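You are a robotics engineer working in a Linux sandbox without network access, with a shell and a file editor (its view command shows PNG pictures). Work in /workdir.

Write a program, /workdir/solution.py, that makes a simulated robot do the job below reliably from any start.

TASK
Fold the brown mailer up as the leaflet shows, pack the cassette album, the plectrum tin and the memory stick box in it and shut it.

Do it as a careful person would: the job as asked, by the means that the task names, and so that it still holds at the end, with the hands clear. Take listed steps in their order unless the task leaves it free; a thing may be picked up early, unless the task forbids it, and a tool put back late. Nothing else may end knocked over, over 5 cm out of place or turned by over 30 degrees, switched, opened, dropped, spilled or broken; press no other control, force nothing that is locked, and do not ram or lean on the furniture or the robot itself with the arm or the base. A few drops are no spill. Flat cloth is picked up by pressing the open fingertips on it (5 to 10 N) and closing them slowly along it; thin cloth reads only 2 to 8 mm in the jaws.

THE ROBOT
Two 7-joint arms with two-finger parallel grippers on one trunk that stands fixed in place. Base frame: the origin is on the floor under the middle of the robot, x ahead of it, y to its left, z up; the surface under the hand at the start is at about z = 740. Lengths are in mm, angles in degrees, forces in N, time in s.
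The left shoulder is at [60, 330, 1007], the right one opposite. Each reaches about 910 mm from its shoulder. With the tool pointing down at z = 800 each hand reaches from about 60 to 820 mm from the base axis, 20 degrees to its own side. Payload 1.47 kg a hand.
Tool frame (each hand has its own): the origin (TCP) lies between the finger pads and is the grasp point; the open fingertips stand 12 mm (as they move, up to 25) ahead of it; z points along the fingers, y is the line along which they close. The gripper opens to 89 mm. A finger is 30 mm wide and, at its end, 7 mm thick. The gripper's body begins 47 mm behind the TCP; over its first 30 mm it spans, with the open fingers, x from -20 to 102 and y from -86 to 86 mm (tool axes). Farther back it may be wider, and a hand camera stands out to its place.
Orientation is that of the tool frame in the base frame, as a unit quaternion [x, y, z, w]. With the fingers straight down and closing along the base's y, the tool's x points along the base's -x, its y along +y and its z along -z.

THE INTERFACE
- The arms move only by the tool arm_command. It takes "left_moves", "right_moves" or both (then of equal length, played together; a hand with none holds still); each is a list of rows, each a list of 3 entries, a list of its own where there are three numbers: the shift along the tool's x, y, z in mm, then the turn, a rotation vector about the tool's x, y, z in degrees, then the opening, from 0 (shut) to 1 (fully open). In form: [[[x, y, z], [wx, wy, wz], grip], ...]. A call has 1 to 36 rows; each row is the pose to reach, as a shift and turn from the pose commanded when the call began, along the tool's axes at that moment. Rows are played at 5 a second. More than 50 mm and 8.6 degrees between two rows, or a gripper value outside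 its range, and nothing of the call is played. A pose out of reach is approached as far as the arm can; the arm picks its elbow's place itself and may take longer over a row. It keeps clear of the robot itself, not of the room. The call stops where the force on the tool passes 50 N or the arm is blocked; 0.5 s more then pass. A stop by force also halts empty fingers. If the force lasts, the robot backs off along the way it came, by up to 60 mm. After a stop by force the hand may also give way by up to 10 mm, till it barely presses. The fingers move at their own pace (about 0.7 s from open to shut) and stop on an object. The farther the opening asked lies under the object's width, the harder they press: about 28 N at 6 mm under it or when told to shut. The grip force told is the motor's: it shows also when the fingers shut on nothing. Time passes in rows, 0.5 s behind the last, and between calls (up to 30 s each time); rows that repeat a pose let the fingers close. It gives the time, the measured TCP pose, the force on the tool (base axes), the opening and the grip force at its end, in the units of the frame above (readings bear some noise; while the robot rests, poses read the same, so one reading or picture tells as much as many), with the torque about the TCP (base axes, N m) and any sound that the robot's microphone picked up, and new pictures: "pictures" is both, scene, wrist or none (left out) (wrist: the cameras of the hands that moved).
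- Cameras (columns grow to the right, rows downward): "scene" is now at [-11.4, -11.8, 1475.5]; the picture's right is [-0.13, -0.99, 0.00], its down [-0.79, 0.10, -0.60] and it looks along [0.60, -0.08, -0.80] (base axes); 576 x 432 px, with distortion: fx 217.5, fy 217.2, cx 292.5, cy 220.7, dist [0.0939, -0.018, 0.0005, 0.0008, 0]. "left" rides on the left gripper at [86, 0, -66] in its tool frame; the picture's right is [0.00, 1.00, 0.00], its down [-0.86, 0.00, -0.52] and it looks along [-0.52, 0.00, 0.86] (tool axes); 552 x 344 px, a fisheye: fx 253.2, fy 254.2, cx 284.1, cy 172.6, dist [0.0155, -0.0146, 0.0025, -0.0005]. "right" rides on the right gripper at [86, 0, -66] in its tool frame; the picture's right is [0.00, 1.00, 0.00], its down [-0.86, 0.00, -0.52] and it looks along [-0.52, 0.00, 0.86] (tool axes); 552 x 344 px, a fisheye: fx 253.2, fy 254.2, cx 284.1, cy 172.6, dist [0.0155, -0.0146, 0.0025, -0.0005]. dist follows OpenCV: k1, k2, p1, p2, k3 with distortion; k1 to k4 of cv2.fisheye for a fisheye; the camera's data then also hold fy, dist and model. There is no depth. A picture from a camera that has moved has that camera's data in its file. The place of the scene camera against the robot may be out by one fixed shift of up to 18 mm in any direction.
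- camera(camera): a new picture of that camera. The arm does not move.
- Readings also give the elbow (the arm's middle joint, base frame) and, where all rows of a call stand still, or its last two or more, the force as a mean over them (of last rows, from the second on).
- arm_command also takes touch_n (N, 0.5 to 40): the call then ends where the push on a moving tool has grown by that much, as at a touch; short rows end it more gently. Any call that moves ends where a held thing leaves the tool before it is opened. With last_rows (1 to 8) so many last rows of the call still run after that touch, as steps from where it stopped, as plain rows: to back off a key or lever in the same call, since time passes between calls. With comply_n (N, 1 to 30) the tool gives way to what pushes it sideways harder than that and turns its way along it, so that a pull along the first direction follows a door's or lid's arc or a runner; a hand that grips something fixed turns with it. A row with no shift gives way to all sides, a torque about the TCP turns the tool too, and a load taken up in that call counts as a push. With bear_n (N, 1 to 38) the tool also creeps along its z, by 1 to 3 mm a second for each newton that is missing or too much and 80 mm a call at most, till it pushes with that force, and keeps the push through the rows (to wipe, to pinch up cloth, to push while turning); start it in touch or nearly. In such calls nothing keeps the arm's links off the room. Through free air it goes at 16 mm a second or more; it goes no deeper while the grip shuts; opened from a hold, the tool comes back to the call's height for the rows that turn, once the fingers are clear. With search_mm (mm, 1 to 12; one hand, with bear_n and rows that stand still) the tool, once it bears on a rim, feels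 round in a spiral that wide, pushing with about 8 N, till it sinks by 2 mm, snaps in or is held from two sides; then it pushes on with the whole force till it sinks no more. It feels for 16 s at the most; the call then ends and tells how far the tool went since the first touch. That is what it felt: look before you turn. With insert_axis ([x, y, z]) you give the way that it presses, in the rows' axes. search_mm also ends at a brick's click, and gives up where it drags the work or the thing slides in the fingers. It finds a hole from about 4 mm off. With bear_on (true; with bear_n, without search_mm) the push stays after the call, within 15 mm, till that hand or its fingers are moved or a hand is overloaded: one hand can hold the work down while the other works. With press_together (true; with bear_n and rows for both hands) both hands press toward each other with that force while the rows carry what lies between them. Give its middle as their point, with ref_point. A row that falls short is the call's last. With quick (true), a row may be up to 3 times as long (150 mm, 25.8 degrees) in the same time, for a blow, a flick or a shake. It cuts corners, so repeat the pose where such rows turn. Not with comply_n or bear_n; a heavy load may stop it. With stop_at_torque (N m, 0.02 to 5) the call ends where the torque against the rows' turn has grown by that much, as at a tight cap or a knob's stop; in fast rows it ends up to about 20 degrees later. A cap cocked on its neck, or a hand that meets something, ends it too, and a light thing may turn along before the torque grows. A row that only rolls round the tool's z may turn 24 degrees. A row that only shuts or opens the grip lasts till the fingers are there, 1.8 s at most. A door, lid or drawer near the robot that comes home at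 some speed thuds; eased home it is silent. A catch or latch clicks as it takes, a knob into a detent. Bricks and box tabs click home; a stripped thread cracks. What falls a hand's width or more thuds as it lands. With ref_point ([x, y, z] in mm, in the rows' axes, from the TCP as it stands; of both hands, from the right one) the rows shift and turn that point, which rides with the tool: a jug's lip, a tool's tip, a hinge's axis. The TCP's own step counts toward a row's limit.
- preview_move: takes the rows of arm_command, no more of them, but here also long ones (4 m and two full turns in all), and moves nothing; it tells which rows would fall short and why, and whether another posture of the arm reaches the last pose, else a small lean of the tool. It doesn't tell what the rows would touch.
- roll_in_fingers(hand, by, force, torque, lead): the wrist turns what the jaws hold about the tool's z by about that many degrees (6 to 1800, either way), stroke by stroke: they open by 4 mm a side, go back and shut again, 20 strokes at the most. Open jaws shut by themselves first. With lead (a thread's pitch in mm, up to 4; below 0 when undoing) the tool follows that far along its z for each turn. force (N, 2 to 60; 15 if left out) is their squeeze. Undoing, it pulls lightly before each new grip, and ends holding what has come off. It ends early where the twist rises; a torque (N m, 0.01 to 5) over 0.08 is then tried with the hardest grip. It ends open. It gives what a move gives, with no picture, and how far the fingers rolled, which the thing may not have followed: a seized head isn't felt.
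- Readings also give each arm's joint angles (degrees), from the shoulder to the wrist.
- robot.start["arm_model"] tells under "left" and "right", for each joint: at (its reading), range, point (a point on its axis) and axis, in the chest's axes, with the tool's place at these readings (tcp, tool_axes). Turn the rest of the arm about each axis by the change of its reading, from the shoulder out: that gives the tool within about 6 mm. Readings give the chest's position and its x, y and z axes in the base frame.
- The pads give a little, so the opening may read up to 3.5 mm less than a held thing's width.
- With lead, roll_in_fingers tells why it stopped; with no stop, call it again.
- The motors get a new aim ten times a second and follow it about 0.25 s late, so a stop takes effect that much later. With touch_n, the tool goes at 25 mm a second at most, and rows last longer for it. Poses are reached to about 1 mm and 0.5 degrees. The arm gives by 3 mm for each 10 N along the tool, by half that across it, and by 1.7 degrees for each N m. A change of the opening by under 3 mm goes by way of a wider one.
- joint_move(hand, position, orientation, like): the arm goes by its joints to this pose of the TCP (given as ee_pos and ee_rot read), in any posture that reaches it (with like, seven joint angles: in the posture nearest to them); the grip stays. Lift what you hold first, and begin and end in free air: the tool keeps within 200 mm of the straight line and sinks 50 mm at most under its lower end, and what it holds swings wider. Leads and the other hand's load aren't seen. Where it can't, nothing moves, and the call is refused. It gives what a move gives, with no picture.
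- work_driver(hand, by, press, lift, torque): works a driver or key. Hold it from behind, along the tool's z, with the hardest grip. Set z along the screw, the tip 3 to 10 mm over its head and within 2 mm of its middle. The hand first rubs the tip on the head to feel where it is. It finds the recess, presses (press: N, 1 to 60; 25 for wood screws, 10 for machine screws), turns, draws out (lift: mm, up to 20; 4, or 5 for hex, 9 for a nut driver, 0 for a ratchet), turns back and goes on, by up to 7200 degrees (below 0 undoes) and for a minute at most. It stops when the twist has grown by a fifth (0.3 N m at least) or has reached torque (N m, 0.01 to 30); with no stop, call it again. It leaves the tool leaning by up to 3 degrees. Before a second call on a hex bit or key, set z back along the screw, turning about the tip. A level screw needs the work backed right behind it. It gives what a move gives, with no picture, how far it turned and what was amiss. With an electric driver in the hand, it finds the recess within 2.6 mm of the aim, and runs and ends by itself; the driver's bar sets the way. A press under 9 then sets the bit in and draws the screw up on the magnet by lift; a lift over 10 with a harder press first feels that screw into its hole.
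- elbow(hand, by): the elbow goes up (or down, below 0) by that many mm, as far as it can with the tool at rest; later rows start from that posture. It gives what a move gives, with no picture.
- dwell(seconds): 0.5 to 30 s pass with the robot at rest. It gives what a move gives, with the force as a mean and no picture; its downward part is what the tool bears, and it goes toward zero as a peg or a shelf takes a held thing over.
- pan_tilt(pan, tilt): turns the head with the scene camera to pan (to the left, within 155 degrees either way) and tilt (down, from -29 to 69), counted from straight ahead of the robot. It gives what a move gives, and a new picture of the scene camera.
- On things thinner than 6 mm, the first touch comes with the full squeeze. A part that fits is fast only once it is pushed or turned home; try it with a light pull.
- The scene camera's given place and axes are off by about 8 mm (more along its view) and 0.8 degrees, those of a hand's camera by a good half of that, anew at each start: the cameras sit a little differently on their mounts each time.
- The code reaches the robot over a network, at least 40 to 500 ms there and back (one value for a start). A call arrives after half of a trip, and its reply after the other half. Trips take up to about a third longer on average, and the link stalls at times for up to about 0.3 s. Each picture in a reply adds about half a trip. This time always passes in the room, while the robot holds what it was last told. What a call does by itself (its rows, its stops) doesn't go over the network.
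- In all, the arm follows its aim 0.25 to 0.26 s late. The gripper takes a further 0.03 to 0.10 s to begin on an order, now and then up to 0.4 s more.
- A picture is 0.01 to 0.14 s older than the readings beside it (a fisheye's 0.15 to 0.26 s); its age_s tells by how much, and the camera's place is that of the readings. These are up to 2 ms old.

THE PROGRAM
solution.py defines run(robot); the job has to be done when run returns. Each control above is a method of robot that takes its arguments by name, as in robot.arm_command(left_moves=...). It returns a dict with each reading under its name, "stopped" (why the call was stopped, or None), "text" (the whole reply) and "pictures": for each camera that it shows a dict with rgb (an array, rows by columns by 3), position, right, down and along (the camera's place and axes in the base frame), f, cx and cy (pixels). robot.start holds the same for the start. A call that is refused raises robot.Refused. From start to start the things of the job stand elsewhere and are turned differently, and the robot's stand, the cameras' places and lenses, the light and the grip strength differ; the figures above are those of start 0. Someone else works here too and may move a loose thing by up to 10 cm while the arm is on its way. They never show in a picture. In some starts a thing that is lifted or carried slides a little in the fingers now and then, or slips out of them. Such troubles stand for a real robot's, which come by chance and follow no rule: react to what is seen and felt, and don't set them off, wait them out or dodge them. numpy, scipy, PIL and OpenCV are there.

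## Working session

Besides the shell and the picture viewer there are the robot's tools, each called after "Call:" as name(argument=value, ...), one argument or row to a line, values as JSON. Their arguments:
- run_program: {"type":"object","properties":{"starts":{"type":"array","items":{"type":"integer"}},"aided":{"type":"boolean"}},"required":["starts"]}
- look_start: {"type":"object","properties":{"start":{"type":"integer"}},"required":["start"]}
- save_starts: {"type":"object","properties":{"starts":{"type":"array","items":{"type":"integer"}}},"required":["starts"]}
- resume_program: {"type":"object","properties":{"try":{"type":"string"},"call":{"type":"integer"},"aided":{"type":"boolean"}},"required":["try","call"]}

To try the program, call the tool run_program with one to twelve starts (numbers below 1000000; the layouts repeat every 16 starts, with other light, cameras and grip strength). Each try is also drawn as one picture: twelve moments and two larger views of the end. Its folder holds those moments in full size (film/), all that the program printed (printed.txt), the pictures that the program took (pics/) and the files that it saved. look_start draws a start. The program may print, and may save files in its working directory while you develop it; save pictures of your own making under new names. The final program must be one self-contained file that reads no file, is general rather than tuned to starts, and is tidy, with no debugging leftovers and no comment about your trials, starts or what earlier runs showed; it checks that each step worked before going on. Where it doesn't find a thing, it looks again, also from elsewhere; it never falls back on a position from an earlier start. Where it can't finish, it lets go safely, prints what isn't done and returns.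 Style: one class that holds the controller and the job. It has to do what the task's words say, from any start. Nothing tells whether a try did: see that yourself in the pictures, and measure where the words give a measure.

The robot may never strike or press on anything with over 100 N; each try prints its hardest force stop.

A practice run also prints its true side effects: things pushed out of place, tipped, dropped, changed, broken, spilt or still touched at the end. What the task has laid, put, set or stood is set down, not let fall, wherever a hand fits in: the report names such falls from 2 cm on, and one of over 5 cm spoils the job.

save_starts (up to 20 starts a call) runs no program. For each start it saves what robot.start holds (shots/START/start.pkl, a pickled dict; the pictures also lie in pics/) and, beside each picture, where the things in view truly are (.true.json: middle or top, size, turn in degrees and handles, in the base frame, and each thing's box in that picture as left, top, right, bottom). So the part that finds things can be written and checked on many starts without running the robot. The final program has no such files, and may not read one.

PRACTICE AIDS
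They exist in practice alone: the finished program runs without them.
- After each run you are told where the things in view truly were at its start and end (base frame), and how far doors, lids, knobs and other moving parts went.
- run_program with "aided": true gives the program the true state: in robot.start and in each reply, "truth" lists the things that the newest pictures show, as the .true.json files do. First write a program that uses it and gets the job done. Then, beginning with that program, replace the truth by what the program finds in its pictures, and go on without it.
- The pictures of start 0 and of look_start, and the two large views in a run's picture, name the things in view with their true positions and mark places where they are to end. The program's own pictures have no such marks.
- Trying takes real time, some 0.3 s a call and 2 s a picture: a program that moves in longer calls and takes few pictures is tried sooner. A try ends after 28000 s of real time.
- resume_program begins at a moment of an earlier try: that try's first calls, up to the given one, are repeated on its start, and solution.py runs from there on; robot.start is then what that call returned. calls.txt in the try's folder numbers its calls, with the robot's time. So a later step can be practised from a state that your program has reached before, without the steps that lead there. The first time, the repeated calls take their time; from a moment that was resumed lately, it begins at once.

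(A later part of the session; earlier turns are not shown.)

Call:
resume_program(
  try="051_start1",
  call=263,
  aided=true,
)

```text
start 1: the program ran to its end; ended at 699 s after 51 calls; force stops 0; side effects: none; picture: runs/053_start1/film.png
truly, at the start (base frame, mm): brown mailer middle [440.0, -29.0, 741.0], turned -99.0 degrees; cassette album middle [639.0, 195.0, 774.0], turned -32.0 degrees; brown mailer inside top [444.0, -30.0, 743.0], turned -99.0 degrees; plectrum tin middle [521.0, -358.0, 748.0], turned 122.0 degrees; memory stick box middle [392.0, -361.0, 748.0], turned 141.0 degrees; brown mailer right inner wall middle [408.0, -234.0, 741.0], turned to 0.0 degrees (shut 90.0, open 0.0); brown mailer right wall top middle [414.0, -194.0, 741.0], turned to 0.0 degrees (shut 90.0, open 0.0); brown mailer right outer wall middle [421.0, -154.0, 741.0], turned to -0.0 degrees (shut 90.0, open 0.0); brown mailer right back ear middle [515.0, -153.0, 741.0], turned to 0.0 degrees (shut 90.0, open 0.0); brown mailer left front ear middle [365.0, 94.0, 741.0], turned to -0.0 degrees (shut 90.0, open 0.0); brown mailer right front ear middle [332.0, -124.0, 741.0], turned to -0.0 degrees (shut 90.0, open 0.0); brown mailer left outer wall middle [459.0, 95.0, 741.0], turned to -0.0 degrees (shut 90.0, open 0.0); brown mailer front wall middle [347.0, -15.0, 741.0], turned to -0.0 degrees (shut 90.0, open 0.0); brown mailer left wall top middle [466.0, 135.0, 741.0], turned to 0.0 degrees (shut 90.0, open 0.0); green-dot piano key middle [370.0, -441.0, 748.0], turned -88.0 degrees; brown mailer right lid wing middle [608.0, -162.0, 741.0], turned to 0.0 degrees (shut 90.0, open 0.0)
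truly, at the end (base frame, mm): brown mailer middle [377.0, -181.0, 741.0], turned 7.0 degrees; cassette album middle [639.0, 195.0, 774.0], turned -32.0 degrees; brown mailer inside top [376.0, -177.0, 743.0], turned 7.0 degrees; plectrum tin middle [521.0, -358.0, 748.0], turned 122.0 degrees; memory stick box middle [392.0, -361.0, 748.0], turned 141.0 degrees; brown mailer right lid wing middle [440.0, -80.0, 865.0], turned to 92.9 degrees (shut 90.0, open 0.0); brown mailer lid middle [364.0, -77.0, 840.0], turned to -65.5 degrees (shut 90.0, open 0.0); brown mailer tuck flap middle [357.0, -20.0, 897.0], turned to 50.3 degrees (shut 90.0, open 0.0); brown mailer right wall top middle [461.0, -171.0, 817.0], turned to 84.0 degrees (shut 90.0, open 0.0); brown mailer left lid wing middle [292.0, -99.0, 865.0], turned to 96.0 degrees (shut 90.0, open 0.0); brown mailer right inner wall middle [458.0, -171.0, 780.0], turned to 95.4 degrees (shut 90.0, open 0.0); brown mailer right back ear middle [457.0, -140.0, 777.0], turned to 89.5 degrees (shut 90.0, open 0.0); brown mailer right outer wall middle [465.0, -170.0, 779.0], turned to 89.7 degrees (shut 90.0, open 0.0); brown mailer back wall middle [370.0, -126.0, 779.0], turned to 91.0 degrees (shut 90.0, open 0.0); brown mailer right front ear middle [466.0, -204.0, 779.0], turned to 89.5 degrees (shut 90.0, open 0.0); brown mailer left wall top middle [292.0, -192.0, 817.0], turned to 87.5 degrees (shut 90.0, open 0.0)
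truly, parts that move: brown mailer right inner wall turns from 90 (shut) to 0 (open) degrees: 0 at the start, 0 to 95.4 on the way, 95.4 at the end; brown mailer right wall top turns from 90 (shut) to 0 (open) degrees: 0 at the start, 0 to 84.2 on the way, 84 at the end; brown mailer right outer wall turns from 90 (shut) to 0 (open) degrees: -0 at the start, -0 to 89.7 on the way, 89.7 at the end; brown mailer right back ear turns from 90 (shut) to 0 (open) degrees: 0 at the start, 0 to 89.5 on the way, 89.5 at the end; brown mailer left front ear turns from 90 (shut) to 0 (open) degrees: -0 at the start, -0 to -0 on the way, -0 at the end; brown mailer right front ear turns from 90 (shut) to 0 (open) degrees: -0 at the start, -0 to 89.5 on the way, 89.5 at the end; brown mailer left outer wall turns from 90 (shut) to 0 (open) degrees: -0 at the start, -0 to -0 on the way, -0 at the end; brown mailer front wall turns from 90 (shut) to 0 (open) degrees: -0 at the start, -0 to 85.7 on the way, 85.6 at the end
1  t=590 [446.0, -30.0, 741.0] -96.0 0 {}
5 pinch 2.9 [-0. -0.  0.]
6 raised [0.7 0.3 3. ]
7     t=602 [448.0, -29.0, 741.0] -97.0 0 {'b': 90.6, 'f': 85.7, 'lw': 96.2, 'l': -31.8, 'rbe': 89.5, 'rw': 89.4}
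10 45 [0.1 1.6 0.6] [ 2.3 -1.2  6. ]
11     t=613 [415.0, -44.0, 760.0] -73.0 12 {'f': 5.5, 'l': -29.3, 'rw': 115.6}
12 104 [-2.4  3.1  7.8] [ 2.2 -3.5  6.7]
13     t=617 [411.0, -52.0, 756.0] -70.0 10 {'f': 55.0, 'l': -30.4, 'rw': 116.9}
  ! 14 right hand out of reach, approached as far as the arm can: row 1 (row 1: the arm can't take that pose from this posture; short by 0.0 mm and 3.0 degre
15 released [0.4 1.2 0.3]
16     t=622 [390.0, -113.0, 742.0] -53.0 0 {'f': 27.9, 'l': -46.1, 'rw': 96.3}
21 held [-0.3 -0.   0.1] [107.6  -9.7  50.4]
22     t=636 [383.0, -124.0, 741.0] -50.0 0 {'lr': 87.7, 'lwtx': 87.7, 'l': -52.3}
23 0 [-0.4  0.1  0.6] [-45.   4. 176.]
24     t=641 [370.0, -149.0, 741.0] -31.0 0 {'f': 28.8, 'l': -50.6, 'rw': 92.9}
25 35 [-2.7  1.3  2.8] [-45.8 -38.7 125.8]
26     t=646 [376.0, -168.0, 745.0] -10.0 2 {'f': 64.5, 'l': -76.0}
27 50 [-1.7  0.1  1.4] [-45.7 -48.4  99.1]
28     t=651 [375.0, -171.0, 749.0] -7.0 5 {'f': 82.4, 'l': -93.5}
29 56 [-2.   0.3  1.1] [-45.8 -50.5  87.8]
30     t=654 [376.0, -172.0, 749.0] -6.0 5 {'f': 85.8, 'l': -99.4}
31 62 [-2.2  0.4  1. ] [-44.7 -51.2  76.5]
32     t=657 [376.0, -172.0, 749.0] -5.0 5 {'f': 90.1, 'l': -105.2}
33 off
34     t=659 [383.0, -180.0, 741.0] 5.0 0 {'f': 72.5, 'l': -93.1}
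36 down [-1.6  0.2  1.2] [-34.4 -34.4  80.2]
37     t=666 [378.0, -182.0, 741.0] 7.0 0 {'f': 85.6, 'l': -87.9}
41 pressed [-1.4 -0.4  1.2] [-40.3 -35.6  71.5]
42     t=678 [377.0, -182.0, 741.0] 7.0 0 {'f': 84.9, 'l': -92.1}
47 shut t=683 [377.0, -181.0, 741.0] 7.0 0 {'f': 50.3, 'l': -65.5}
51 later t=698 [377.0, -181.0, 741.0] 7.0 0 {}
{'right wall top x': 84.0, 'right roll': 179.4, 'right front ear': 89.5, 'right outer': 89.7, 'right inner wall x': 95.4, 'right wing': 92.9, 'lid': -65.5, 'right back ear': 89.5, 'flap': 50.3, 'back': 91.0, 'left wing': 96.0, 'front': 85.6, 'left wall top x': 87.5, 'left roll': 87.5}
```

```bash
cd /workdir && ls && cat mk.sh && cat src/head.py && cat src/arm.py
```

```text
__pycache__
cam.py
clear.py
d1.py
d2.py
d3.py
g.py
kin.py
lib.py
mk.sh
model.py
o1.py
old
ops.py
pics
runs
shots
solution.py
src
start0
tools_view.py
v
x1.py
x2.py
#!/bin/sh
cat src/head.py src/arm.py src/job.py src/lid.py src/dev.py "$@" > solution.py; python3 -m py_compile solution.py
"""Folds the brown mailer, packs the three things in it and shuts it.

Most places are given in the mailer's own frame: the origin lies on the table
under the middle of the base panel, u runs to the right, v toward the lid and
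w up. Lengths are in mm, angles in degrees, forces in N.
"""
import cv2
import numpy as np
from scipy.optimize import least_squares
from scipy.spatial.transform import Rotation

U, V, W = np.eye(3)
HAND = {1: 'right', -1: 'left'}          # the hand that works on each side
SIDE = {'right': 1, 'left': -1}
OPEN = 89.0                              # widest opening of the jaws
CLEAR = 210.0                            # fingertip height for travel
CARD = 3.0                               # thickness of the card
MID = CARD / 2                           # the creases lie in its middle
WALL = 75.0                              # height of the walls
HALF_DEPTH = 56.5                        # creases of the front and back wall
SET_TIME = 5.0                           # a crease held this long keeps more of its fold


def sin(degrees):
    return np.sin(np.radians(degrees))


def cos(degrees):
    return np.cos(np.radians(degrees))


def unit(vector):
    vector = np.asarray(vector, float)
    return vector / np.linalg.norm(vector)


def rot(axis, degrees):
    return Rotation.from_rotvec(unit(axis) * np.radians(degrees)).as_matrix()


def pose(position, rotation):
    matrix = np.eye(4)
    matrix[:3, :3], matrix[:3, 3] = rotation, position
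    return matrix


def apply(matrix, points):
    return np.asarray(points, float) @ matrix[:3, :3].T + matrix[:3, 3]


def tool(camera, toward=U, lean=0.0):
    """Tool axes: fingers down, wrist leaning one way, hand camera on one side."""
    z = -sin(lean) * unit(toward) - cos(lean) * W
    x = unit(camera - z * (z @ camera))
    return np.column_stack([x, np.cross(z, x), z])


def ahead(opening):
    """How far the fingertips stand ahead of the TCP."""
    return np.sqrt(55 ** 2 - (opening / 2 - 9) ** 2) - 29.9


def crease(point, axis, degrees):
    turn, point = rot(axis, degrees), np.array([*point, MID])
    return pose(point - turn @ point, turn)


def panels(folds):
    """Each panel's placement and flat outline for a dict of fold angles."""
    def angle(name):
        return folds.get(name, 0.0)

    def mirrored(points, s, f=1):
        return [(s * u, f * v) for u, v in points]

    def strip(half, near, far):
        return [(-half, near), (half, near), (half, far), (-half, far)]

    ear = [(85, 60), (133, 60), (137, 64), (137, 114), (112, 128), (85, 130)]
    wing = [(77, 133), (97, 138), (118, 150), (133, 165), (144.5, 181), (144.5, 211), (77, 234)]
    flap = [(73.5, 241.5), (73.5, 290), (67, 305), (52, 311.5)]
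    found = {'base': (np.eye(4), strip(88, -HALF_DEPTH, HALF_DEPTH))}
    for f, wall in ((-1, 'front'), (1, 'back')):
        place = crease((0, f * HALF_DEPTH), f * U, angle(wall))
        found[wall] = place, strip(85, f * HALF_DEPTH, f * (HALF_DEPTH + WALL))
        for s, side in HAND.items():
            name = f'{side} {wall} ear'
            found[name] = place @ crease((s * 85, 0), -s * V, angle(name)), mirrored(ear, s, f)
    lid = found['back'][0] @ crease((0, 131.5), U, angle('lid'))
    found['lid'] = lid, strip(77, 131.5, 241.5)
    found['flap'] = lid @ crease((0, 241.5), U, angle('flap')), flap + mirrored(flap[::-1], -1)
    for s, side in HAND.items():
        roll = angle(f'{side} roll') / 2
        outer = crease((s * 88.2, 0), -s * V, angle(f'{side} outer'))
        top = outer @ crease((s * 163.3, 0), -s * V, roll)
        found[f'{side} wing'] = (lid @ crease((s * 77, 0), -s * V, angle(f'{side} wing')),
                                 mirrored(wing, s))
        found[f'{side} outer'] = outer, mirrored([(88, -58), (163.3, -58), (163.3, 58), (88, 58)], s)
        found[f'{side} top'] = top, mirrored([(163.3, -54), (170.1, -54), (170.1, 54), (163.3, 54)], s)
        found[f'{side} inner'] = (top @ crease((s * 170.1, 0), -s * V, roll),
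                                  mirrored([(170.1, -54), (244, -51), (244, 51), (170.1, 54)], s))
    return found


def against(folds, name, u, v, axes, gap=0.0):
    """Where the shut fingertips stand to touch a panel's outer face at (u, v)."""
    place = panels(folds)[name][0]
    normal = -place[:3, 2]
    x, y, z = np.abs(axes.T @ normal)
    return apply(place, [u, v, 0]) + normal * (15 * x + max(4 * y, 7 * y - 2 * z) + gap)


class MailerJob:
    """The controller of both arms, the seeing and the steps of the job."""

    def __init__(self, robot):
        self.robot = robot
        self.last = robot.start
        self.model = robot.start['arm_model']
        self.chest = pose(robot.start['chest position'], np.array(robot.start['chest axes']).T)
        self.aim = {hand: self.measured(hand) for hand in SIDE}
        self.grip = {hand: OPEN for hand in SIDE}
        self.frame = np.eye(4)           # the mailer's frame in the base frame
        self.folds = {}                  # fold angles as last seen
        self.clicks = 0                  # clicks heard so far

    # ------------------------------------------------------------ kinematics

    def shoulder(self, hand):
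        return apply(self.chest, self.model[hand]['point'][0])

    def forward(self, hand, joints):
        """The TCP's pose and the joints' places and axes."""
        model, chain, points, axes = self.model[hand], self.chest, [], []
        directions = np.array([unit(axis) for axis in model['axis']])
        turns = Rotation.from_rotvec(directions * np.radians(joints - model['at'])[:, None])
        for point, axis, turn in zip(np.array(model['point']), directions, turns.as_matrix()):
            points.append(apply(chain, point))
            axes.append(chain[:3, :3] @ axis)
            chain = chain @ pose(point - turn @ point, turn)
        return chain @ pose(model['tcp'], np.array(model['tool_axes']).T), np.array(points), np.array(axes)

    def inverse(self, hand, goal, joints):
        """Joint angles for a pose, elbow up, and by how much they miss it."""
        low, high = np.array(self.model[hand]['range']).T
        joints = np.array(joints, float)
        for count in range(60):
            tcp, points, axes = self.forward(hand, joints)
            error = np.r_[(goal[:3, 3] - tcp[:3, 3]) / 300,
                          Rotation.from_matrix(goal[:3, :3] @ tcp[:3, :3].T).as_rotvec()]
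            jacobian = np.vstack([np.cross(axes, tcp[:3, 3] - points).T / 300, axes.T])
            solver = jacobian.T @ np.linalg.inv(jacobian @ jacobian.T + 1e-3 * np.eye(6))
            upright = np.zeros(7)
            upright[2] = -0.15 * np.radians(joints[2]) * (count < 35)
            step = np.degrees(solver @ (error - jacobian @ upright) + upright)
            step *= min(1, 20 / (np.abs(step).max() + 1e-9))
            joints = np.clip(joints + step, low + 4, high - 4)
            if np.abs(step).max() < 0.02:
                break
        return joints, 300 * np.linalg.norm(error)

    def posture(self, hand, goal):
        """The plainest posture that reaches a pose, and by how much it misses."""
        wrist = goal[:3, 3] - 240 * goal[:3, 2] - self.shoulder(hand)
        heading = -SIDE[hand] * np.degrees(np.arctan2(wrist[1], wrist[0]))
        tried = [self.inverse(hand, goal, [-heading, 0, 0, 90, 0, bend, roll])
                 for bend in (80, 20) for roll in (0, 110, -110)]

        def cost(solution):
            q, miss = solution
            return 50 * miss + abs(q[2]) + 0.5 * abs(q[4]) + 0.2 * abs(q[6]) + max(0, 20 - q[5])
        return min(tried, key=cost)

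    # ---------------------------------------------------------------- motion

    def measured(self, hand):
        return pose(self.last[f'{hand}_ee_pos'], Rotation.from_quat(self.last[f'{hand}_ee_rot']).as_matrix())

    def force(self, hand):
        """Force on the tool, in the mailer's axes."""
        return self.frame[:3, :3].T @ self.last.get(f'{hand}_mean force', self.last[f'{hand}_force'])

    def fingertip(self, hand):
        """Where the fingertips are, in the mailer's frame."""
        reach = ahead(max(0.0, self.last[f'{hand}_opening']))
        return apply(np.linalg.inv(self.frame) @ self.measured(hand), reach * W)

    def at(self, point, axes, opening=0.0):
        """The TCP pose that puts the fingertips at a point of the mailer's frame."""
        return self.frame @ pose(np.asarray(point, float) - ahead(opening) * axes[:, 2], axes)

    def shifted(self, hand, shift):
        goal = self.aim[hand].copy()
        goal[:3, 3] += self.frame[:3, :3] @ shift
        return goal

    def call(self, control, **arguments):
        """Uses a control of the robot; tells whether it was stopped."""
        try:
            self.last = control(**arguments)
        except self.robot.Refused as refusal:
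            raise RuntimeError(f'a move was refused: {refusal}') from None
        self.clicks += sum(line.count('click') for line in self.last['text'].splitlines() if line.startswith('heard'))
        if self.last['stopped']:
            self.aim = {hand: self.measured(hand) for hand in SIDE}
        return bool(self.last['stopped'])

    def move_both(self, paths, step=30, turn=7, rest=0, openings=None, **options):
        """Takes each hand along straight lines through its list of poses.

        An opening is one value for a hand's whole path or one for each pose.
        """
        rows = {hand: [] for hand in paths}
        start = {hand: self.aim[hand] for hand in paths}
        grips = {hand: np.broadcast_to((openings or {}).get(hand, self.grip[hand]), len(paths[hand]))
                 for hand in paths}
        for index, goals in enumerate(zip(*paths.values())):
            changes = {hand: (goal[:3, 3] - start[hand][:3, 3],
                              Rotation.from_matrix(start[hand][:3, :3].T @ goal[:3, :3]).as_rotvec())
                       for hand, goal in zip(paths, goals)}
            count = max(max(np.linalg.norm(shift) / step, np.degrees(np.linalg.norm(twist)) / turn, 1)
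                        for shift, twist in changes.values())
            for hand, (shift, twist) in changes.items():
                for part in np.linspace(0, 1, int(np.ceil(count)) + 1)[1:]:
                    turned = start[hand][:3, :3] @ Rotation.from_rotvec(part * twist).as_matrix()
                    rows[hand].append((pose(start[hand][:3, 3] + part * shift, turned), grips[hand][index]))
                start[hand] = rows[hand][-1][0]
        for listed in rows.values():
            listed += listed[-1:] * rest
        for first in range(0, max(map(len, rows.values())), 36):
            moves = {}
            for hand, listed in rows.items():
                steps = [(np.linalg.inv(self.aim[hand]) @ goal, grip) for goal, grip in listed[first:first + 36]]
                moves[f'{hand}_moves'] = [
                    [each[:3, 3].tolist(), Rotation.from_matrix(each[:3, :3]).as_rotvec(degrees=True).tolist(),
                     float(grip / OPEN)] for each, grip in steps]
                self.aim[hand], self.grip[hand] = listed[first:first + 36][-1]
            if self.call(self.robot.arm_command, **moves, **options):
                if 'touch_n' in options or 'held thing left' in self.last['stopped']:
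                    return True
                raise RuntimeError(f"an arm was stopped: {self.last['stopped']}")
        return False

    def move(self, hand, poses, opening=None, **options):
        """Moves one hand; tells whether a touch or a slip ended the move."""
        return self.move_both({hand: poses}, openings=None if opening is None else {hand: opening}, **options)

    def set_jaws(self, hand, opening):
        if opening != self.grip[hand]:
            self.move(hand, [self.aim[hand]], opening, rest=2)

    def wait(self, seconds):
        self.call(self.robot.dwell, seconds=seconds)

    def lift(self, hand, height=CLEAR):
        rise = height - self.fingertip(hand)[2]
        if rise > 10:
            self.move(hand, [self.shifted(hand, min(rise, 20) * W), self.shifted(hand, rise * W)], step=40)

    def fly(self, hand, goal):
        """Goes through free air to a pose, in the plainest posture."""
        joints, miss = self.posture(hand, goal)
        if miss > 3:
            raise RuntimeError(f'a place is out of the reach of the {hand} arm')
        if self.call(self.robot.joint_move, hand=hand, position=goal[:3, 3].tolist(), like=joints.tolist(),
                     orientation=Rotation.from_matrix(goal[:3, :3]).as_quat().tolist()):
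            raise RuntimeError(f"an arm was stopped: {self.last['stopped']}")
        self.aim[hand] = goal

    def approach(self, hand, point, axes, opening=0.0, height=CLEAR):
        """Up, across and down to a fingertip point."""
        self.lift(hand, height)
        self.fly(hand, self.at([*point[:2], max(height, point[2])], axes, opening))
        if point[2] < height - 70:
            self.move(hand, [self.at(point + 60 * W, axes, opening)], opening, rest=1)
        else:
            self.set_jaws(hand, opening)
        self.move(hand, [self.at(point, axes, opening)], step=12)
        if np.linalg.norm(self.fingertip(hand) - point) > 8:
            self.aim[hand] = self.measured(hand)
            raise RuntimeError(f'the {hand} hand could not get to its place')

    def park(self, hand):
        goal = pose([330, -360 * SIDE[hand], self.frame[2, 3] + 280], tool(U))
        if np.linalg.norm(self.aim[hand] - goal) > 1:
            self.lift(hand)
            self.fly(hand, goal)

    def load(self, hand, wanted, present=(0, 0, 0)):
        """Shifts the aim of a hand in touch until it bears the wanted force."""
        inward = self.frame[:3, :3].T @ (self.shoulder(hand) - self.aim[hand][:3, 3])
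        inward = unit(inward * [1, 1, 0])
        across = np.cross(W, inward)
        give = (0.5 * np.outer(inward, inward) + 0.7 * np.outer(across, across) + 0.55 * np.outer(W, W)
                - 0.24 * (np.outer(inward, W) + np.outer(W, inward)))
        missing = wanted - present
        for _ in range(3):
            self.move(hand, [self.shifted(hand, -give @ missing)], step=4, rest=4)
            missing = wanted - self.force(hand)
            if np.linalg.norm(missing) < 2.5:
                break

    def hold_down(self, hand, point, axes, brace=(0, 0, 0)):
        """Presses the shut fingertips on a point of the card and leaves them there."""
        self.park(HAND[-SIDE[hand]])
        corner = 15 * abs(axes[2, 0]) + 5 * abs(axes[2, 1])
        self.approach(hand, np.asarray(point, float) + (corner + 6) * W, axes)
        if not self.move(hand, [self.shifted(hand, -(corner + 14) * W)], step=1.5, touch_n=3):
            raise RuntimeError('the holding hand met nothing')
        self.load(hand, 28 * W + brace)

    def let_go(self, hand):
        """Eases the push of a holding hand off and lifts the hand."""
        self.move(hand, [self.measured(hand)], step=4)
        self.lift(hand)
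```

```bash
cd /workdir && cat src/job.py && cat src/lid.py && cat src/dev.py
```

```text
    # --------------------------------------------------------------- folding

    def pry(self, hand, hinge, out, length, axes, angle=42):
        """Raises a flat panel by pushing the fingertips against its free edge."""
        def edge(radius, slope):
            return self.at(hinge + out * (radius * cos(slope) + 15) + (radius * sin(slope) + 0.3) * W, axes)

        self.approach(hand, hinge + out * (length + 22) + 7 * W, axes)
        radius = length - 4
        self.move(hand, [edge(length + 6, -0.5), edge(length, -0.5), edge(radius, 0)], step=2, rest=4)
        for _ in range(3):
            missing = 10.5 - self.force(hand) @ out
            if missing < 1.2:
                break
            radius -= min(4.0, 0.7 * missing)
            self.move(hand, [edge(radius, 0)], step=2, rest=4)
        self.note('pry', radius - length, self.force(hand), self.fingertip(hand))
        self.move(hand, [edge(radius, slope) for slope in np.linspace(0, angle, 31)[1:]], rest=5)
        self.note('top', self.force(hand), self.fingertip(hand))
        self.move(hand, [self.shifted(hand, out * (length * (1 - cos(angle)) + 14))], step=8)

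    def fold_over(self, hand, hinge, out, length, axes, start, peak, press=0):
        """Pushes a raised panel over to the peak angle, holds it there and lets it come back."""
        below = min(0.2 * length, max(3.0, length * sin(start)))

        def beside(angle):
            height = max(1.0, length * sin(angle) + MID - below * (1 - angle / 600))
            return self.at(hinge + out * (length * cos(angle) + MID * sin(angle) + 14.5) + height * W, axes)

        def upon(angle, gap=0.0):
            along, normal = out * cos(angle) + W * sin(angle), out * sin(angle) - W * cos(angle)
            return self.at(hinge + MID * W + 0.8 * length * along + (MID + gap) * normal + 15 * out, axes)

        first = hinge + out * (length + 22) + 4 * W
        if np.linalg.norm(self.fingertip(hand) - first) > length:
            self.approach(hand, first, axes)
        else:
            self.move(hand, [self.at(first, axes)], step=12)
        self.move(hand, [beside(angle) for angle in np.linspace(8, 85, 12)]
                  + [upon(angle) for angle in np.linspace(95, peak, 9)], step=8, rest=4)
        if press:
            self.note('before', self.force(hand), self.fingertip(hand), look=True)
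            self.load(hand, press * W, self.force(hand))
        self.wait(SET_TIME)
        self.note('peak', self.force(hand), self.fingertip(hand), look=True)
        self.move(hand, [upon(angle, 2) for angle in np.linspace(peak, 78, 8)], step=12)
        self.lift(hand)

    def fold_wing(self, s):
        worker, holder, axes = HAND[s], HAND[-s], tool(s * U)
        hinge = np.array([77.0 * s, 194, 0])
        self.hold_down(holder, [-32 * s, 162, CARD], tool(-s * U, -V, 30), -3 * s * U)
        self.pry(worker, hinge, s * U, 67.5, axes)
        self.fold_over(worker, hinge, s * U, 67.5, axes, 17, 164)
        self.let_go(holder)

    def pry_front(self):
        self.hold_down('left', [0, 5, CARD], tool(V, V / 3 - U, 28), 4 * V)
        self.pry('right', np.array([20, -HALF_DEPTH, 0]), -V, WALL, tool(V))
        self.lift('right')
        self.let_go('left')

    def raise_back(self, peak=163):
        """Lifts the back wall by a lid wing, and so folds the lid back out of the way."""
        def pinch(angle):
            tilt = rot(U, max(0, angle - 137))
            lid = np.array([77, HALF_DEPTH + WALL * cos(angle), MID + WALL * sin(angle)])
            return self.at(lid + tilt @ [0, 38, 14.5], tilt @ tool(V), 3)

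        self.hold_down('left', [-45, -35, CARD], tool(-U, -V - U / 4, 27))
        self.approach('right', np.array([73, 169.5, 18]), tool(V), 40)
        self.move('right', [pinch(0)], 0, step=2, rest=6)
        self.note('pinch', self.last['right_opening'], self.force('right'))
        self.move('right', [pinch(angle) for angle in np.linspace(0, peak, 30)[1:]], rest=2)
        self.wait(SET_TIME)
        self.note('peak', self.force('right'), self.fingertip('right'), look=True)
        self.move('right', [pinch(angle) for angle in np.linspace(peak, 92, 14)[1:]], rest=4)
        self.load('right', W, self.force('right'))
        self.set_jaws('right', 40)
        self.lift('right')
        self.let_go('left')

    def hold_side(self, s):
        self.hold_down(HAND[s], [143 * s, 10, CARD], tool(s * U, s * U, 25))

    def raise_front(self):
        self.fold_over('right', np.array([-22, -HALF_DEPTH, 0]), -V, WALL, tool(V), 17, 152, 14)

    def tuck_ear(self, s, f, peak=150):
        """Sweeps the ear of a standing wall round into the box."""
        hand, wall = HAND[s], 'back' if f > 0 else 'front'
        name, axes = f'{hand} {wall} ear', tool(V, s * U, 35)

        def touching(angle, gap=0.0):
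            if angle < 0:
                return np.array([s * (121 + 0.3 * angle), f * (HALF_DEPTH + 16.5 - 52 * sin(angle)), 19])
            return against({wall: self.folds[wall], name: angle}, name, s * 121, f * (HALF_DEPTH + 18), axes, gap)

        start = min(self.folds[name] - 20, 20)
        self.approach(hand, touching(max(start, -70)) + 4 * f * V, axes)
        self.move(hand, [self.at(touching(angle), axes) for angle in np.arange(peak, start, -10)[::-1]],
                  step=10, rest=2)
        self.wait(SET_TIME)
        self.note('peak', self.force(hand), self.fingertip(hand), look=True)
        self.move(hand, [self.at(touching(angle, 1), axes) for angle in np.linspace(peak, 85, 7)[1:]], step=12)
        self.lift(hand)

    def straighten_front(self):
        """Nudges the front wall upright again; its crease then keeps it there."""
        axes = tool(V)
        self.approach('left', np.array([-25, -HALF_DEPTH - 48, 50]), axes)
        self.move('left', [self.at([-25, -HALF_DEPTH - 12, 50], axes)], step=6, rest=3)
        self.note('nudge', self.force('left'), look=True)
        self.move('left', [self.shifted('left', -15 * V)], step=6)
        self.lift('left')

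    def hold_back_ear(self, s):
        """Draws the back wall upright by one of its ears and presses the mailer down there."""
        hand, axes = HAND[s], tool(s * U, s * U, 22)

        def corner(angle):
            return apply(panels({'back': angle, f'{hand} back ear': 90})[f'{hand} back ear'][0], [112 * s, 128, MID])

        start = self.folds['back']
        self.park(HAND[-s])
        self.approach(hand, corner(start) + 8 * W, axes)
        self.move(hand, [self.shifted(hand, -16 * W)], step=1.5, touch_n=2)
        self.note('ear top', self.fingertip(hand) - corner(start))
        self.move(hand, [self.shifted(hand, corner(angle) - corner(start) - 4 * W)
                         for angle in np.linspace(start, 91, 6)], step=3, rest=4)
        self.load(hand, 12 * W, self.force(hand))
        self.note('held', self.force(hand), self.fingertip(hand), look=True)

    def pry_side(self, s):
        self.hold_down(HAND[-s], [-25 * s, 0, CARD], tool(V, -s * U, 12), -4 * s * U)
        self.pry(HAND[s], np.array([166.7 * s, 0, 0]), s * U, 77.3, tool(s * U), 55)
        self.lift(HAND[s])
        self.let_go(HAND[-s])

    def roll_side(self, s):
        """Stands a side wall up, rolls its inner wall over the ears and pinches it home."""
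        hand = HAND[s]

        def touching(outer, roll, along, opening, lean):
            place = panels({f'{hand} outer': outer, f'{hand} roll': roll})[f'{hand} inner'][0]
            slope = outer + roll
            axes = rot(U, np.interp(slope, [90, 170], [0, 20])) @ tool(V, s * U, lean)
            if slope < 90:
                point = apply(place, [244 * s, -10, 0]) - (74 - along) * W
                point[2] = max(point[2], 4)
            else:
                point = apply(place, [(170 + along) * s, -10, 0])
            point[2] += 15 * axes[2, 0] * np.interp(slope, [180, 250], [1, 0])
            back = np.interp(slope, [130, 180, 200], [5, 3, 0])
            outward = axes[:, 1] * np.sign(s * axes[0, 1])
            return self.at(point + (back + opening / 2) * outward, axes, opening)

        def play(keys, count, **options):
            keys = np.array(keys, float)
            rows = np.column_stack([np.interp(np.linspace(0, len(keys) - 1, count), range(len(keys)), column)
                                    for column in keys.T])
            rows[:, 3] = 4 * np.round(rows[:, 3] / 4)
            return self.move(hand, [touching(*row) for row in rows], rows[:, 3], step=12, **options)

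        self.approach(hand, np.array([260 * s, -10, 5]), tool(V, s * U, 20))
        play([(0, 10, 44, 0, 20), (0, 26, 44, 0, 20), (12, 39, 44, 0, 20), (30, 46, 46, 0, 20), (45, 48, 50, 0, 20)], 16)
        self.note('a', self.force(hand), look=True)
        play([(45, 48, 50, 0, 20), (70, 52, 52, 16, 12), (91, 58, 52, 36, 5), (91, 74, 51, 52, 0), (91, 89, 50, 64, 0)], 24)
        self.note('b', self.force(hand), look=True)
        for first in (0, 60, 75):
            keys = [(90, 90 + down, 50, 12 - down / 30 + 50 * cos(down), 0) for down in range(first, 91, 15)]
            if not play(keys, 3 * len(keys), rest=3):
                break
        self.note('d', self.force(hand), self.force(HAND[-s]), self.last[f'{hand}_opening'], self.last[f'{hand}_grasp_force'], look=True)
        self.seat_tabs(hand)

    def seat_tabs(self, hand):
        """With a rolled wall between the jaws, presses its top with the palm until both tabs click."""
        heard = self.clicks

        def seated():
            return self.clicks >= heard + 2 or self.fingertip(hand)[2] < 16.3

        self.move(hand, [self.shifted(hand, -9 * W)], step=3, rest=4)
        for _ in range(3):
            for push in (28, 38, 44):
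                if not seated():
                    self.load(hand, push * W, self.force(hand))
                    self.note('load', self.force(hand), self.fingertip(hand))
            if not seated():
                self.set_jaws(hand, 0)
                self.set_jaws(hand, 16)
                self.move(hand, [self.shifted(hand, W / 2)], rest=8)
                self.note('again', self.force(hand), self.fingertip(hand), self.clicks, look=True)
            done = seated()
            self.move(hand, [pose(self.measured(hand)[:3, 3] + W, self.aim[hand][:3, :3])], step=5)
            if done:
                break
            self.move(hand, [self.aim[hand]], 8, rest=5)
        self.set_jaws(hand, 44)
        self.note('open', look=True)
        self.lift(hand)

    def hold_wall(self, s):
        self.hold_down(HAND[s], [85 * s, -10, WALL + CARD], tool(s * U, s * U, 25))

    # --------------------------------------------------------------- closing

    def shut_lid(self):
        """Bends the flap, carries it round into the box on one fingertip and presses the lid home."""
        def placed(name, lid, flap=0.0):
            return panels({'back': 90, 'lid': lid, 'flap': flap, 'right wing': 90})[name][0]

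        def pinch(lid):
            axes = rot(U, lid + 90) @ tool(V)
            return apply(placed('lid', lid), [77, 193, 18]), axes

        def touching(lid, flap):
            slope = lid + flap
            axes = tool(-U, V, np.interp(slope, [40, 110, 160], [0, -15, -30]))
            place = placed('flap', lid, flap)
            if slope < 0:
                return self.at(apply(place, [-45, 311.5, 0]) - 13 * W + 7 * V, axes)
            contact = apply(place, [-45, 241.5 + np.interp(slope, [0, 165], [57, 50]), 0])
            return self.at(contact - 4.5 * place[:3, 2] + 3 * axes[:, 2], axes)

        start = self.folds['lid']
        point, axes = pinch(start)
        self.park('left')
        self.approach('right', point - 3 * U, axes, 40, 240)
        self.move('right', [self.at(point, axes, 3)], 0, step=2, rest=6)
        self.note('pinch', self.last['right_opening'], self.force('right'))
        self.move('right', [self.at(*pinch(lid), 3) for lid in np.linspace(start, -32, 12)[1:]], rest=4)
        self.note('raised', self.force('right'), look=True)
        behind = apply(placed('flap', -32), [-45, 311.5, 0]) + 22 * V - 17 * W
        self.fly('left', self.at([-190, 90, 270], tool(-U)))
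        self.move('left', [self.at(behind - 85 * U, tool(-U)), self.at(behind, tool(-U))], 0, step=20)
        self.move('left', [touching(-32, flap) for flap in np.linspace(-3, 45, 12)], step=8, rest=3)
        self.note('45', self.force('left'), self.force('right'), look=True)
        self.move('left', [touching(-32, flap) for flap in np.linspace(45, 104, 12)], step=8, rest=3)
        self.note('104', self.force('left'), self.force('right'), look=True)

        point, axes = pinch(-32)
        self.set_jaws('right', 36)
        self.move('right', [self.at(point - 75 * axes[:, 2], axes, 36),
                            self.at(point - 75 * axes[:, 2] + 70 * U, axes, 36)], step=15)
        self.note('released', self.force('left'), look=True)
        axes = tool(U, U, 25)
        self.move('right', [self.at([170, 0, 150], axes), self.at([96, 0, 100], axes), self.at([96, 0, 86], axes)], 0, step=15)
        self.move('right', [self.shifted('right', -18 * W)], step=1.5, touch_n=3)
        self.load('right', 22 * W)
        self.note('held', self.force('right'), self.fingertip('right'), look=True)
        for a, b in ((-32, 0), (0, 35), (35, 50), (50, 56), (56, 62)):
            self.move('left', [touching(lid, np.interp(lid, [0, 40], [104, 111])) for lid in np.linspace(a, b, 9)[1:]], step=8, rest=3)
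            self.note(b, self.force('left'), self.fingertip('left'), look=True)
        self.move('left', [self.shifted('left', -14 * V)], step=4)
        self.note('off', look=True)

        def upon(lid, gap=0.0):
            place = placed('lid', lid)
            return self.at(apply(place, [-35, 221, -gap - 2]), tool(-U))

        self.move('left', [self.shifted('left', 75 * W), upon(52, 10), upon(58)], step=15)
        self.move('left', [upon(lid) for lid in np.linspace(58, 90, 14)], step=5, rest=4)
        self.note('down', self.force('left'), self.fingertip('left'), look=True)
        self.load('left', 6 * W, self.force('left'))
        self.wait(SET_TIME)
        self.note('pressed', self.force('left'), self.fingertip('left'), look=True)
        self.let_go('left')
        self.let_go('right')

np.set_printoptions(precision=1,suppress=True,linewidth=200)
NAMES={'front wall':'front','back wall':'back','tuck flap':'flap','lid flap':'flap'}
class Spy:
    v=False
    def __init__(s,r): s.r=r; s.n=0; s.start=r.start; s.Refused=r.Refused
    def __getattr__(s,k):
        f=getattr(s.r,k)
        def g(**kw):
            s.n+=1; r=f(**kw)
            if Spy.v and 'left_force' in r: print('   .',s.n,k,'+'.join(a[:1] for a in kw if 'moves' in a) or kw.get('hand','')[:1],'L',np.array(r['left_force']),np.array(r['left_ee_pos']),'R',np.array(r['right_force']))
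            for l in r.get('text','').split('\n'):
                if 'out of reach' in l or 'fell short' in l or 'click' in l or 'thud' in l or 'sound' in l: print('  !',s.n,l[:150])
            return r
        return g
class Dev(MailerJob):
    def __init__(s,robot):
        super().__init__(Spy(robot)); s.truth={}; s.take(robot.start)
        for h in SIDE:
            o=robot.start[h+'_opening']; s.grip[h]=0.0 if o<5 else OPEN if o>87 else o
    def take(s,r):
        for t in r.get('truth',[]) or []: s.truth[t['name'].replace('brown mailer ','')]=t
    def true_folds(s):
        f={}
        for k,t in s.truth.items():
            if 'now' not in t: continue
            k=NAMES.get(k,k).replace('lid wing','wing').replace('outer wall','outer')
            if 'inner wall' in k or 'wall top' in k: f[k+' x']=t['now']; k=k.split()[0]+' roll'; f[k]=f.get(k,0)+t['now']
            else: f[k]=t['now']
        return f
    def peek(s,tag='',cams=('scene',)):
        old=s.true_folds()
        for c in cams: s.take(s.robot.camera(camera=c))
        m=s.truth['brown mailer']; f=s.true_folds()
        print(s.robot.n,tag,'t=%.0f'%s.last['t'],m['centre'],m['yaw'],m['tilt'],{''.join(w[0] for w in k.split()):round(v,1) for k,v in sorted(f.items()) if abs(v-old.get(k,0))>0.5})
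    def locate(s,tag='',cams=('scene',)):
        s.peek(tag,cams); m=s.truth['brown mailer']; s.folds=s.true_folds()
        yaw=m['yaw']
        s.frame=pose([*m['centre'][:2],740],rot(W,yaw))
    def note(s,*a,look=False):
        print(s.robot.n,*[np.round(x,1) if not isinstance(x,str) else x for x in a])
        if look: s.peek('   ')
```

```bash
cd /workdir && cat x1.py && echo ---- && cat x2.py && echo ---- && cat cam.py tools_view.py && ls runs | tail -8 && ls runs/053*/ runs/053*/film runs/053*/pics | head -60
```

```text
def run(robot):
    j=Dev(robot); j.locate(); j.folds.setdefault('back',72)
    j.grip={'left':0.0,'right':0.0}
    j.aim['right'][2,3]-=14
    j.straighten_front(); j.locate('nudged'); j.let_go('right')
    j.pry_side(-1); j.locate('pried'); j.folds.setdefault('back',72)
    j.hold_back_ear(1); j.locate(); j.roll_side(-1); j.let_go('right'); j.locate('rolled'); print(j.folds)
----
def run(robot):
    j=Dev(robot); j.locate(); j.folds.setdefault('lid',-86)
    j.shut_lid(); j.locate('shut'); j.wait(10); j.park('left'); j.locate('later',('scene','right')); print(j.folds)
----
import numpy as np, json, cv2
from PIL import Image
def load(path):
    p=json.load(open(path.replace('.png','.json'))); p['rgb']=np.array(Image.open(path).convert('RGB'))
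    for k in ('position','right','down','along','dist'): p[k]=np.array(p[k],float)
    return p
def project(p,P):
    d=np.asarray(P,float)-p['position']
    x,y,z=d@p['right'],d@p['down'],d@p['along']
    k=p['dist']
    if p['model']=='fisheye':
        r=np.hypot(x,y)+1e-9; t=np.arctan2(r,z); t2=t*t
        s=t*(1+t2*(k[0]+t2*(k[1]+t2*(k[2]+t2*k[3]))))/r
        u,v=x*s,y*s
    else:
        x,y=x/z,y/z; r2=x*x+y*y; s=1+r2*(k[0]+r2*(k[1]+r2*k[4]))
        u=x*s+2*k[2]*x*y+k[3]*(r2+2*x*x); v=y*s+k[2]*(r2+2*y*y)+2*k[3]*x*y
    return np.stack([p['f']*u+p['cx'],p['fy']*v+p['cy']],-1)
def ortho(p,c,yaw,xr,yr,z,s=2):
    xs=np.arange(xr[0],xr[1],1/s); ys=np.arange(yr[1],yr[0],-1/s)
    X,Y=np.meshgrid(xs,ys); a=np.radians(yaw)
    P=np.stack([c[0]+X*np.cos(a)-Y*np.sin(a),c[1]+X*np.sin(a)+Y*np.cos(a),np.full_like(X,z)],-1)
    uv=project(p,P).astype(np.float32)
    return cv2.remap(p['rgb'],uv[...,0],uv[...,1],cv2.INTER_CUBIC)
def grid(im,xr,yr,s,step=20):
    im=im.copy(); o=im.copy()
    for x in range(int(np.ceil(xr[0]/step))*step,xr[1],step):
        u=int((x-xr[0])*s); cv2.line(o,(u,0),(u,im.shape[0]),(0,255,255),1); cv2.putText(im,str(x),(u+2,12),0,0.35,(255,255,0))
    for y in range(int(np.ceil(yr[0]/step))*step,yr[1],step):
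        v=int((yr[1]-y)*s); cv2.line(o,(0,v),(im.shape[1],v),(0,255,255),1); cv2.putText(im,str(y),(2,v-2),0,0.35,(255,255,0))
    return cv2.addWeighted(im,0.8,o,0.2,0)
import sys
from PIL import Image
def up(src,dst,s=2,box=None):
    im=Image.open(src).convert('RGB')
    if box: im=im.crop(box)
    im.resize((int(im.width*s),int(im.height*s)),Image.LANCZOS).save(dst)
def sheet(srcs,dst,cols=3,s=1,box=None):
    from PIL import ImageDraw
    ims=[Image.open(x).convert('RGB') for x in srcs]
    if box: ims=[i.crop(box) for i in ims]
    ims=[i.resize((int(i.width*s),int(i.height*s)),Image.LANCZOS) for i in ims]
    w=max(i.width for i in ims);h=max(i.height for i in ims)
    rows=(len(ims)+cols-1)//cols
    o=Image.new('RGB',(w*cols,h*rows))
    for k,i in enumerate(ims):
        o.paste(i,((k%cols)*w,(k//cols)*h))
        ImageDraw.Draw(o).text(((k%cols)*w+3,(k//cols)*h+3),'/'.join(srcs[k].split('/')[-3:]),fill=(255,255,0))
    o.save(dst)
046_start1
047_start1
048_start1
049_start1
050_start1
051_start1
052_start1
053_start1
runs/053_start1/:
calls.txt
film
film.png
pics
printed.txt
solution.py

runs/053_start1/film:
00_590s.png
01_591s.png
02_602s.png
03_618s.png
04_637s.png
05_641s.png
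06_651s.png
07_654s.png
08_659s.png
09_678s.png
10_683s.png
11_699s.png

runs/053_start1/pics:
316_scene.json
316_scene.png
317_scene.json
317_scene.png
323_scene.json
323_scene.png
327_scene.json
327_scene.png
329_scene.json
329_scene.png
332_scene.json
332_scene.png
338_scene.json
338_scene.png
340_scene.json
340_scene.png
342_scene.json
342_scene.png
344_scene.json
344_scene.png
346_scene.json
346_scene.png
348_scene.json
348_scene.png
350_scene.json
350_scene.png
353_scene.json
353_scene.png
358_scene.json
358_scene.png
363_scene.json
363_scene.png
366_scene.json
366_scene.png
367_right.json
367_right.png
```

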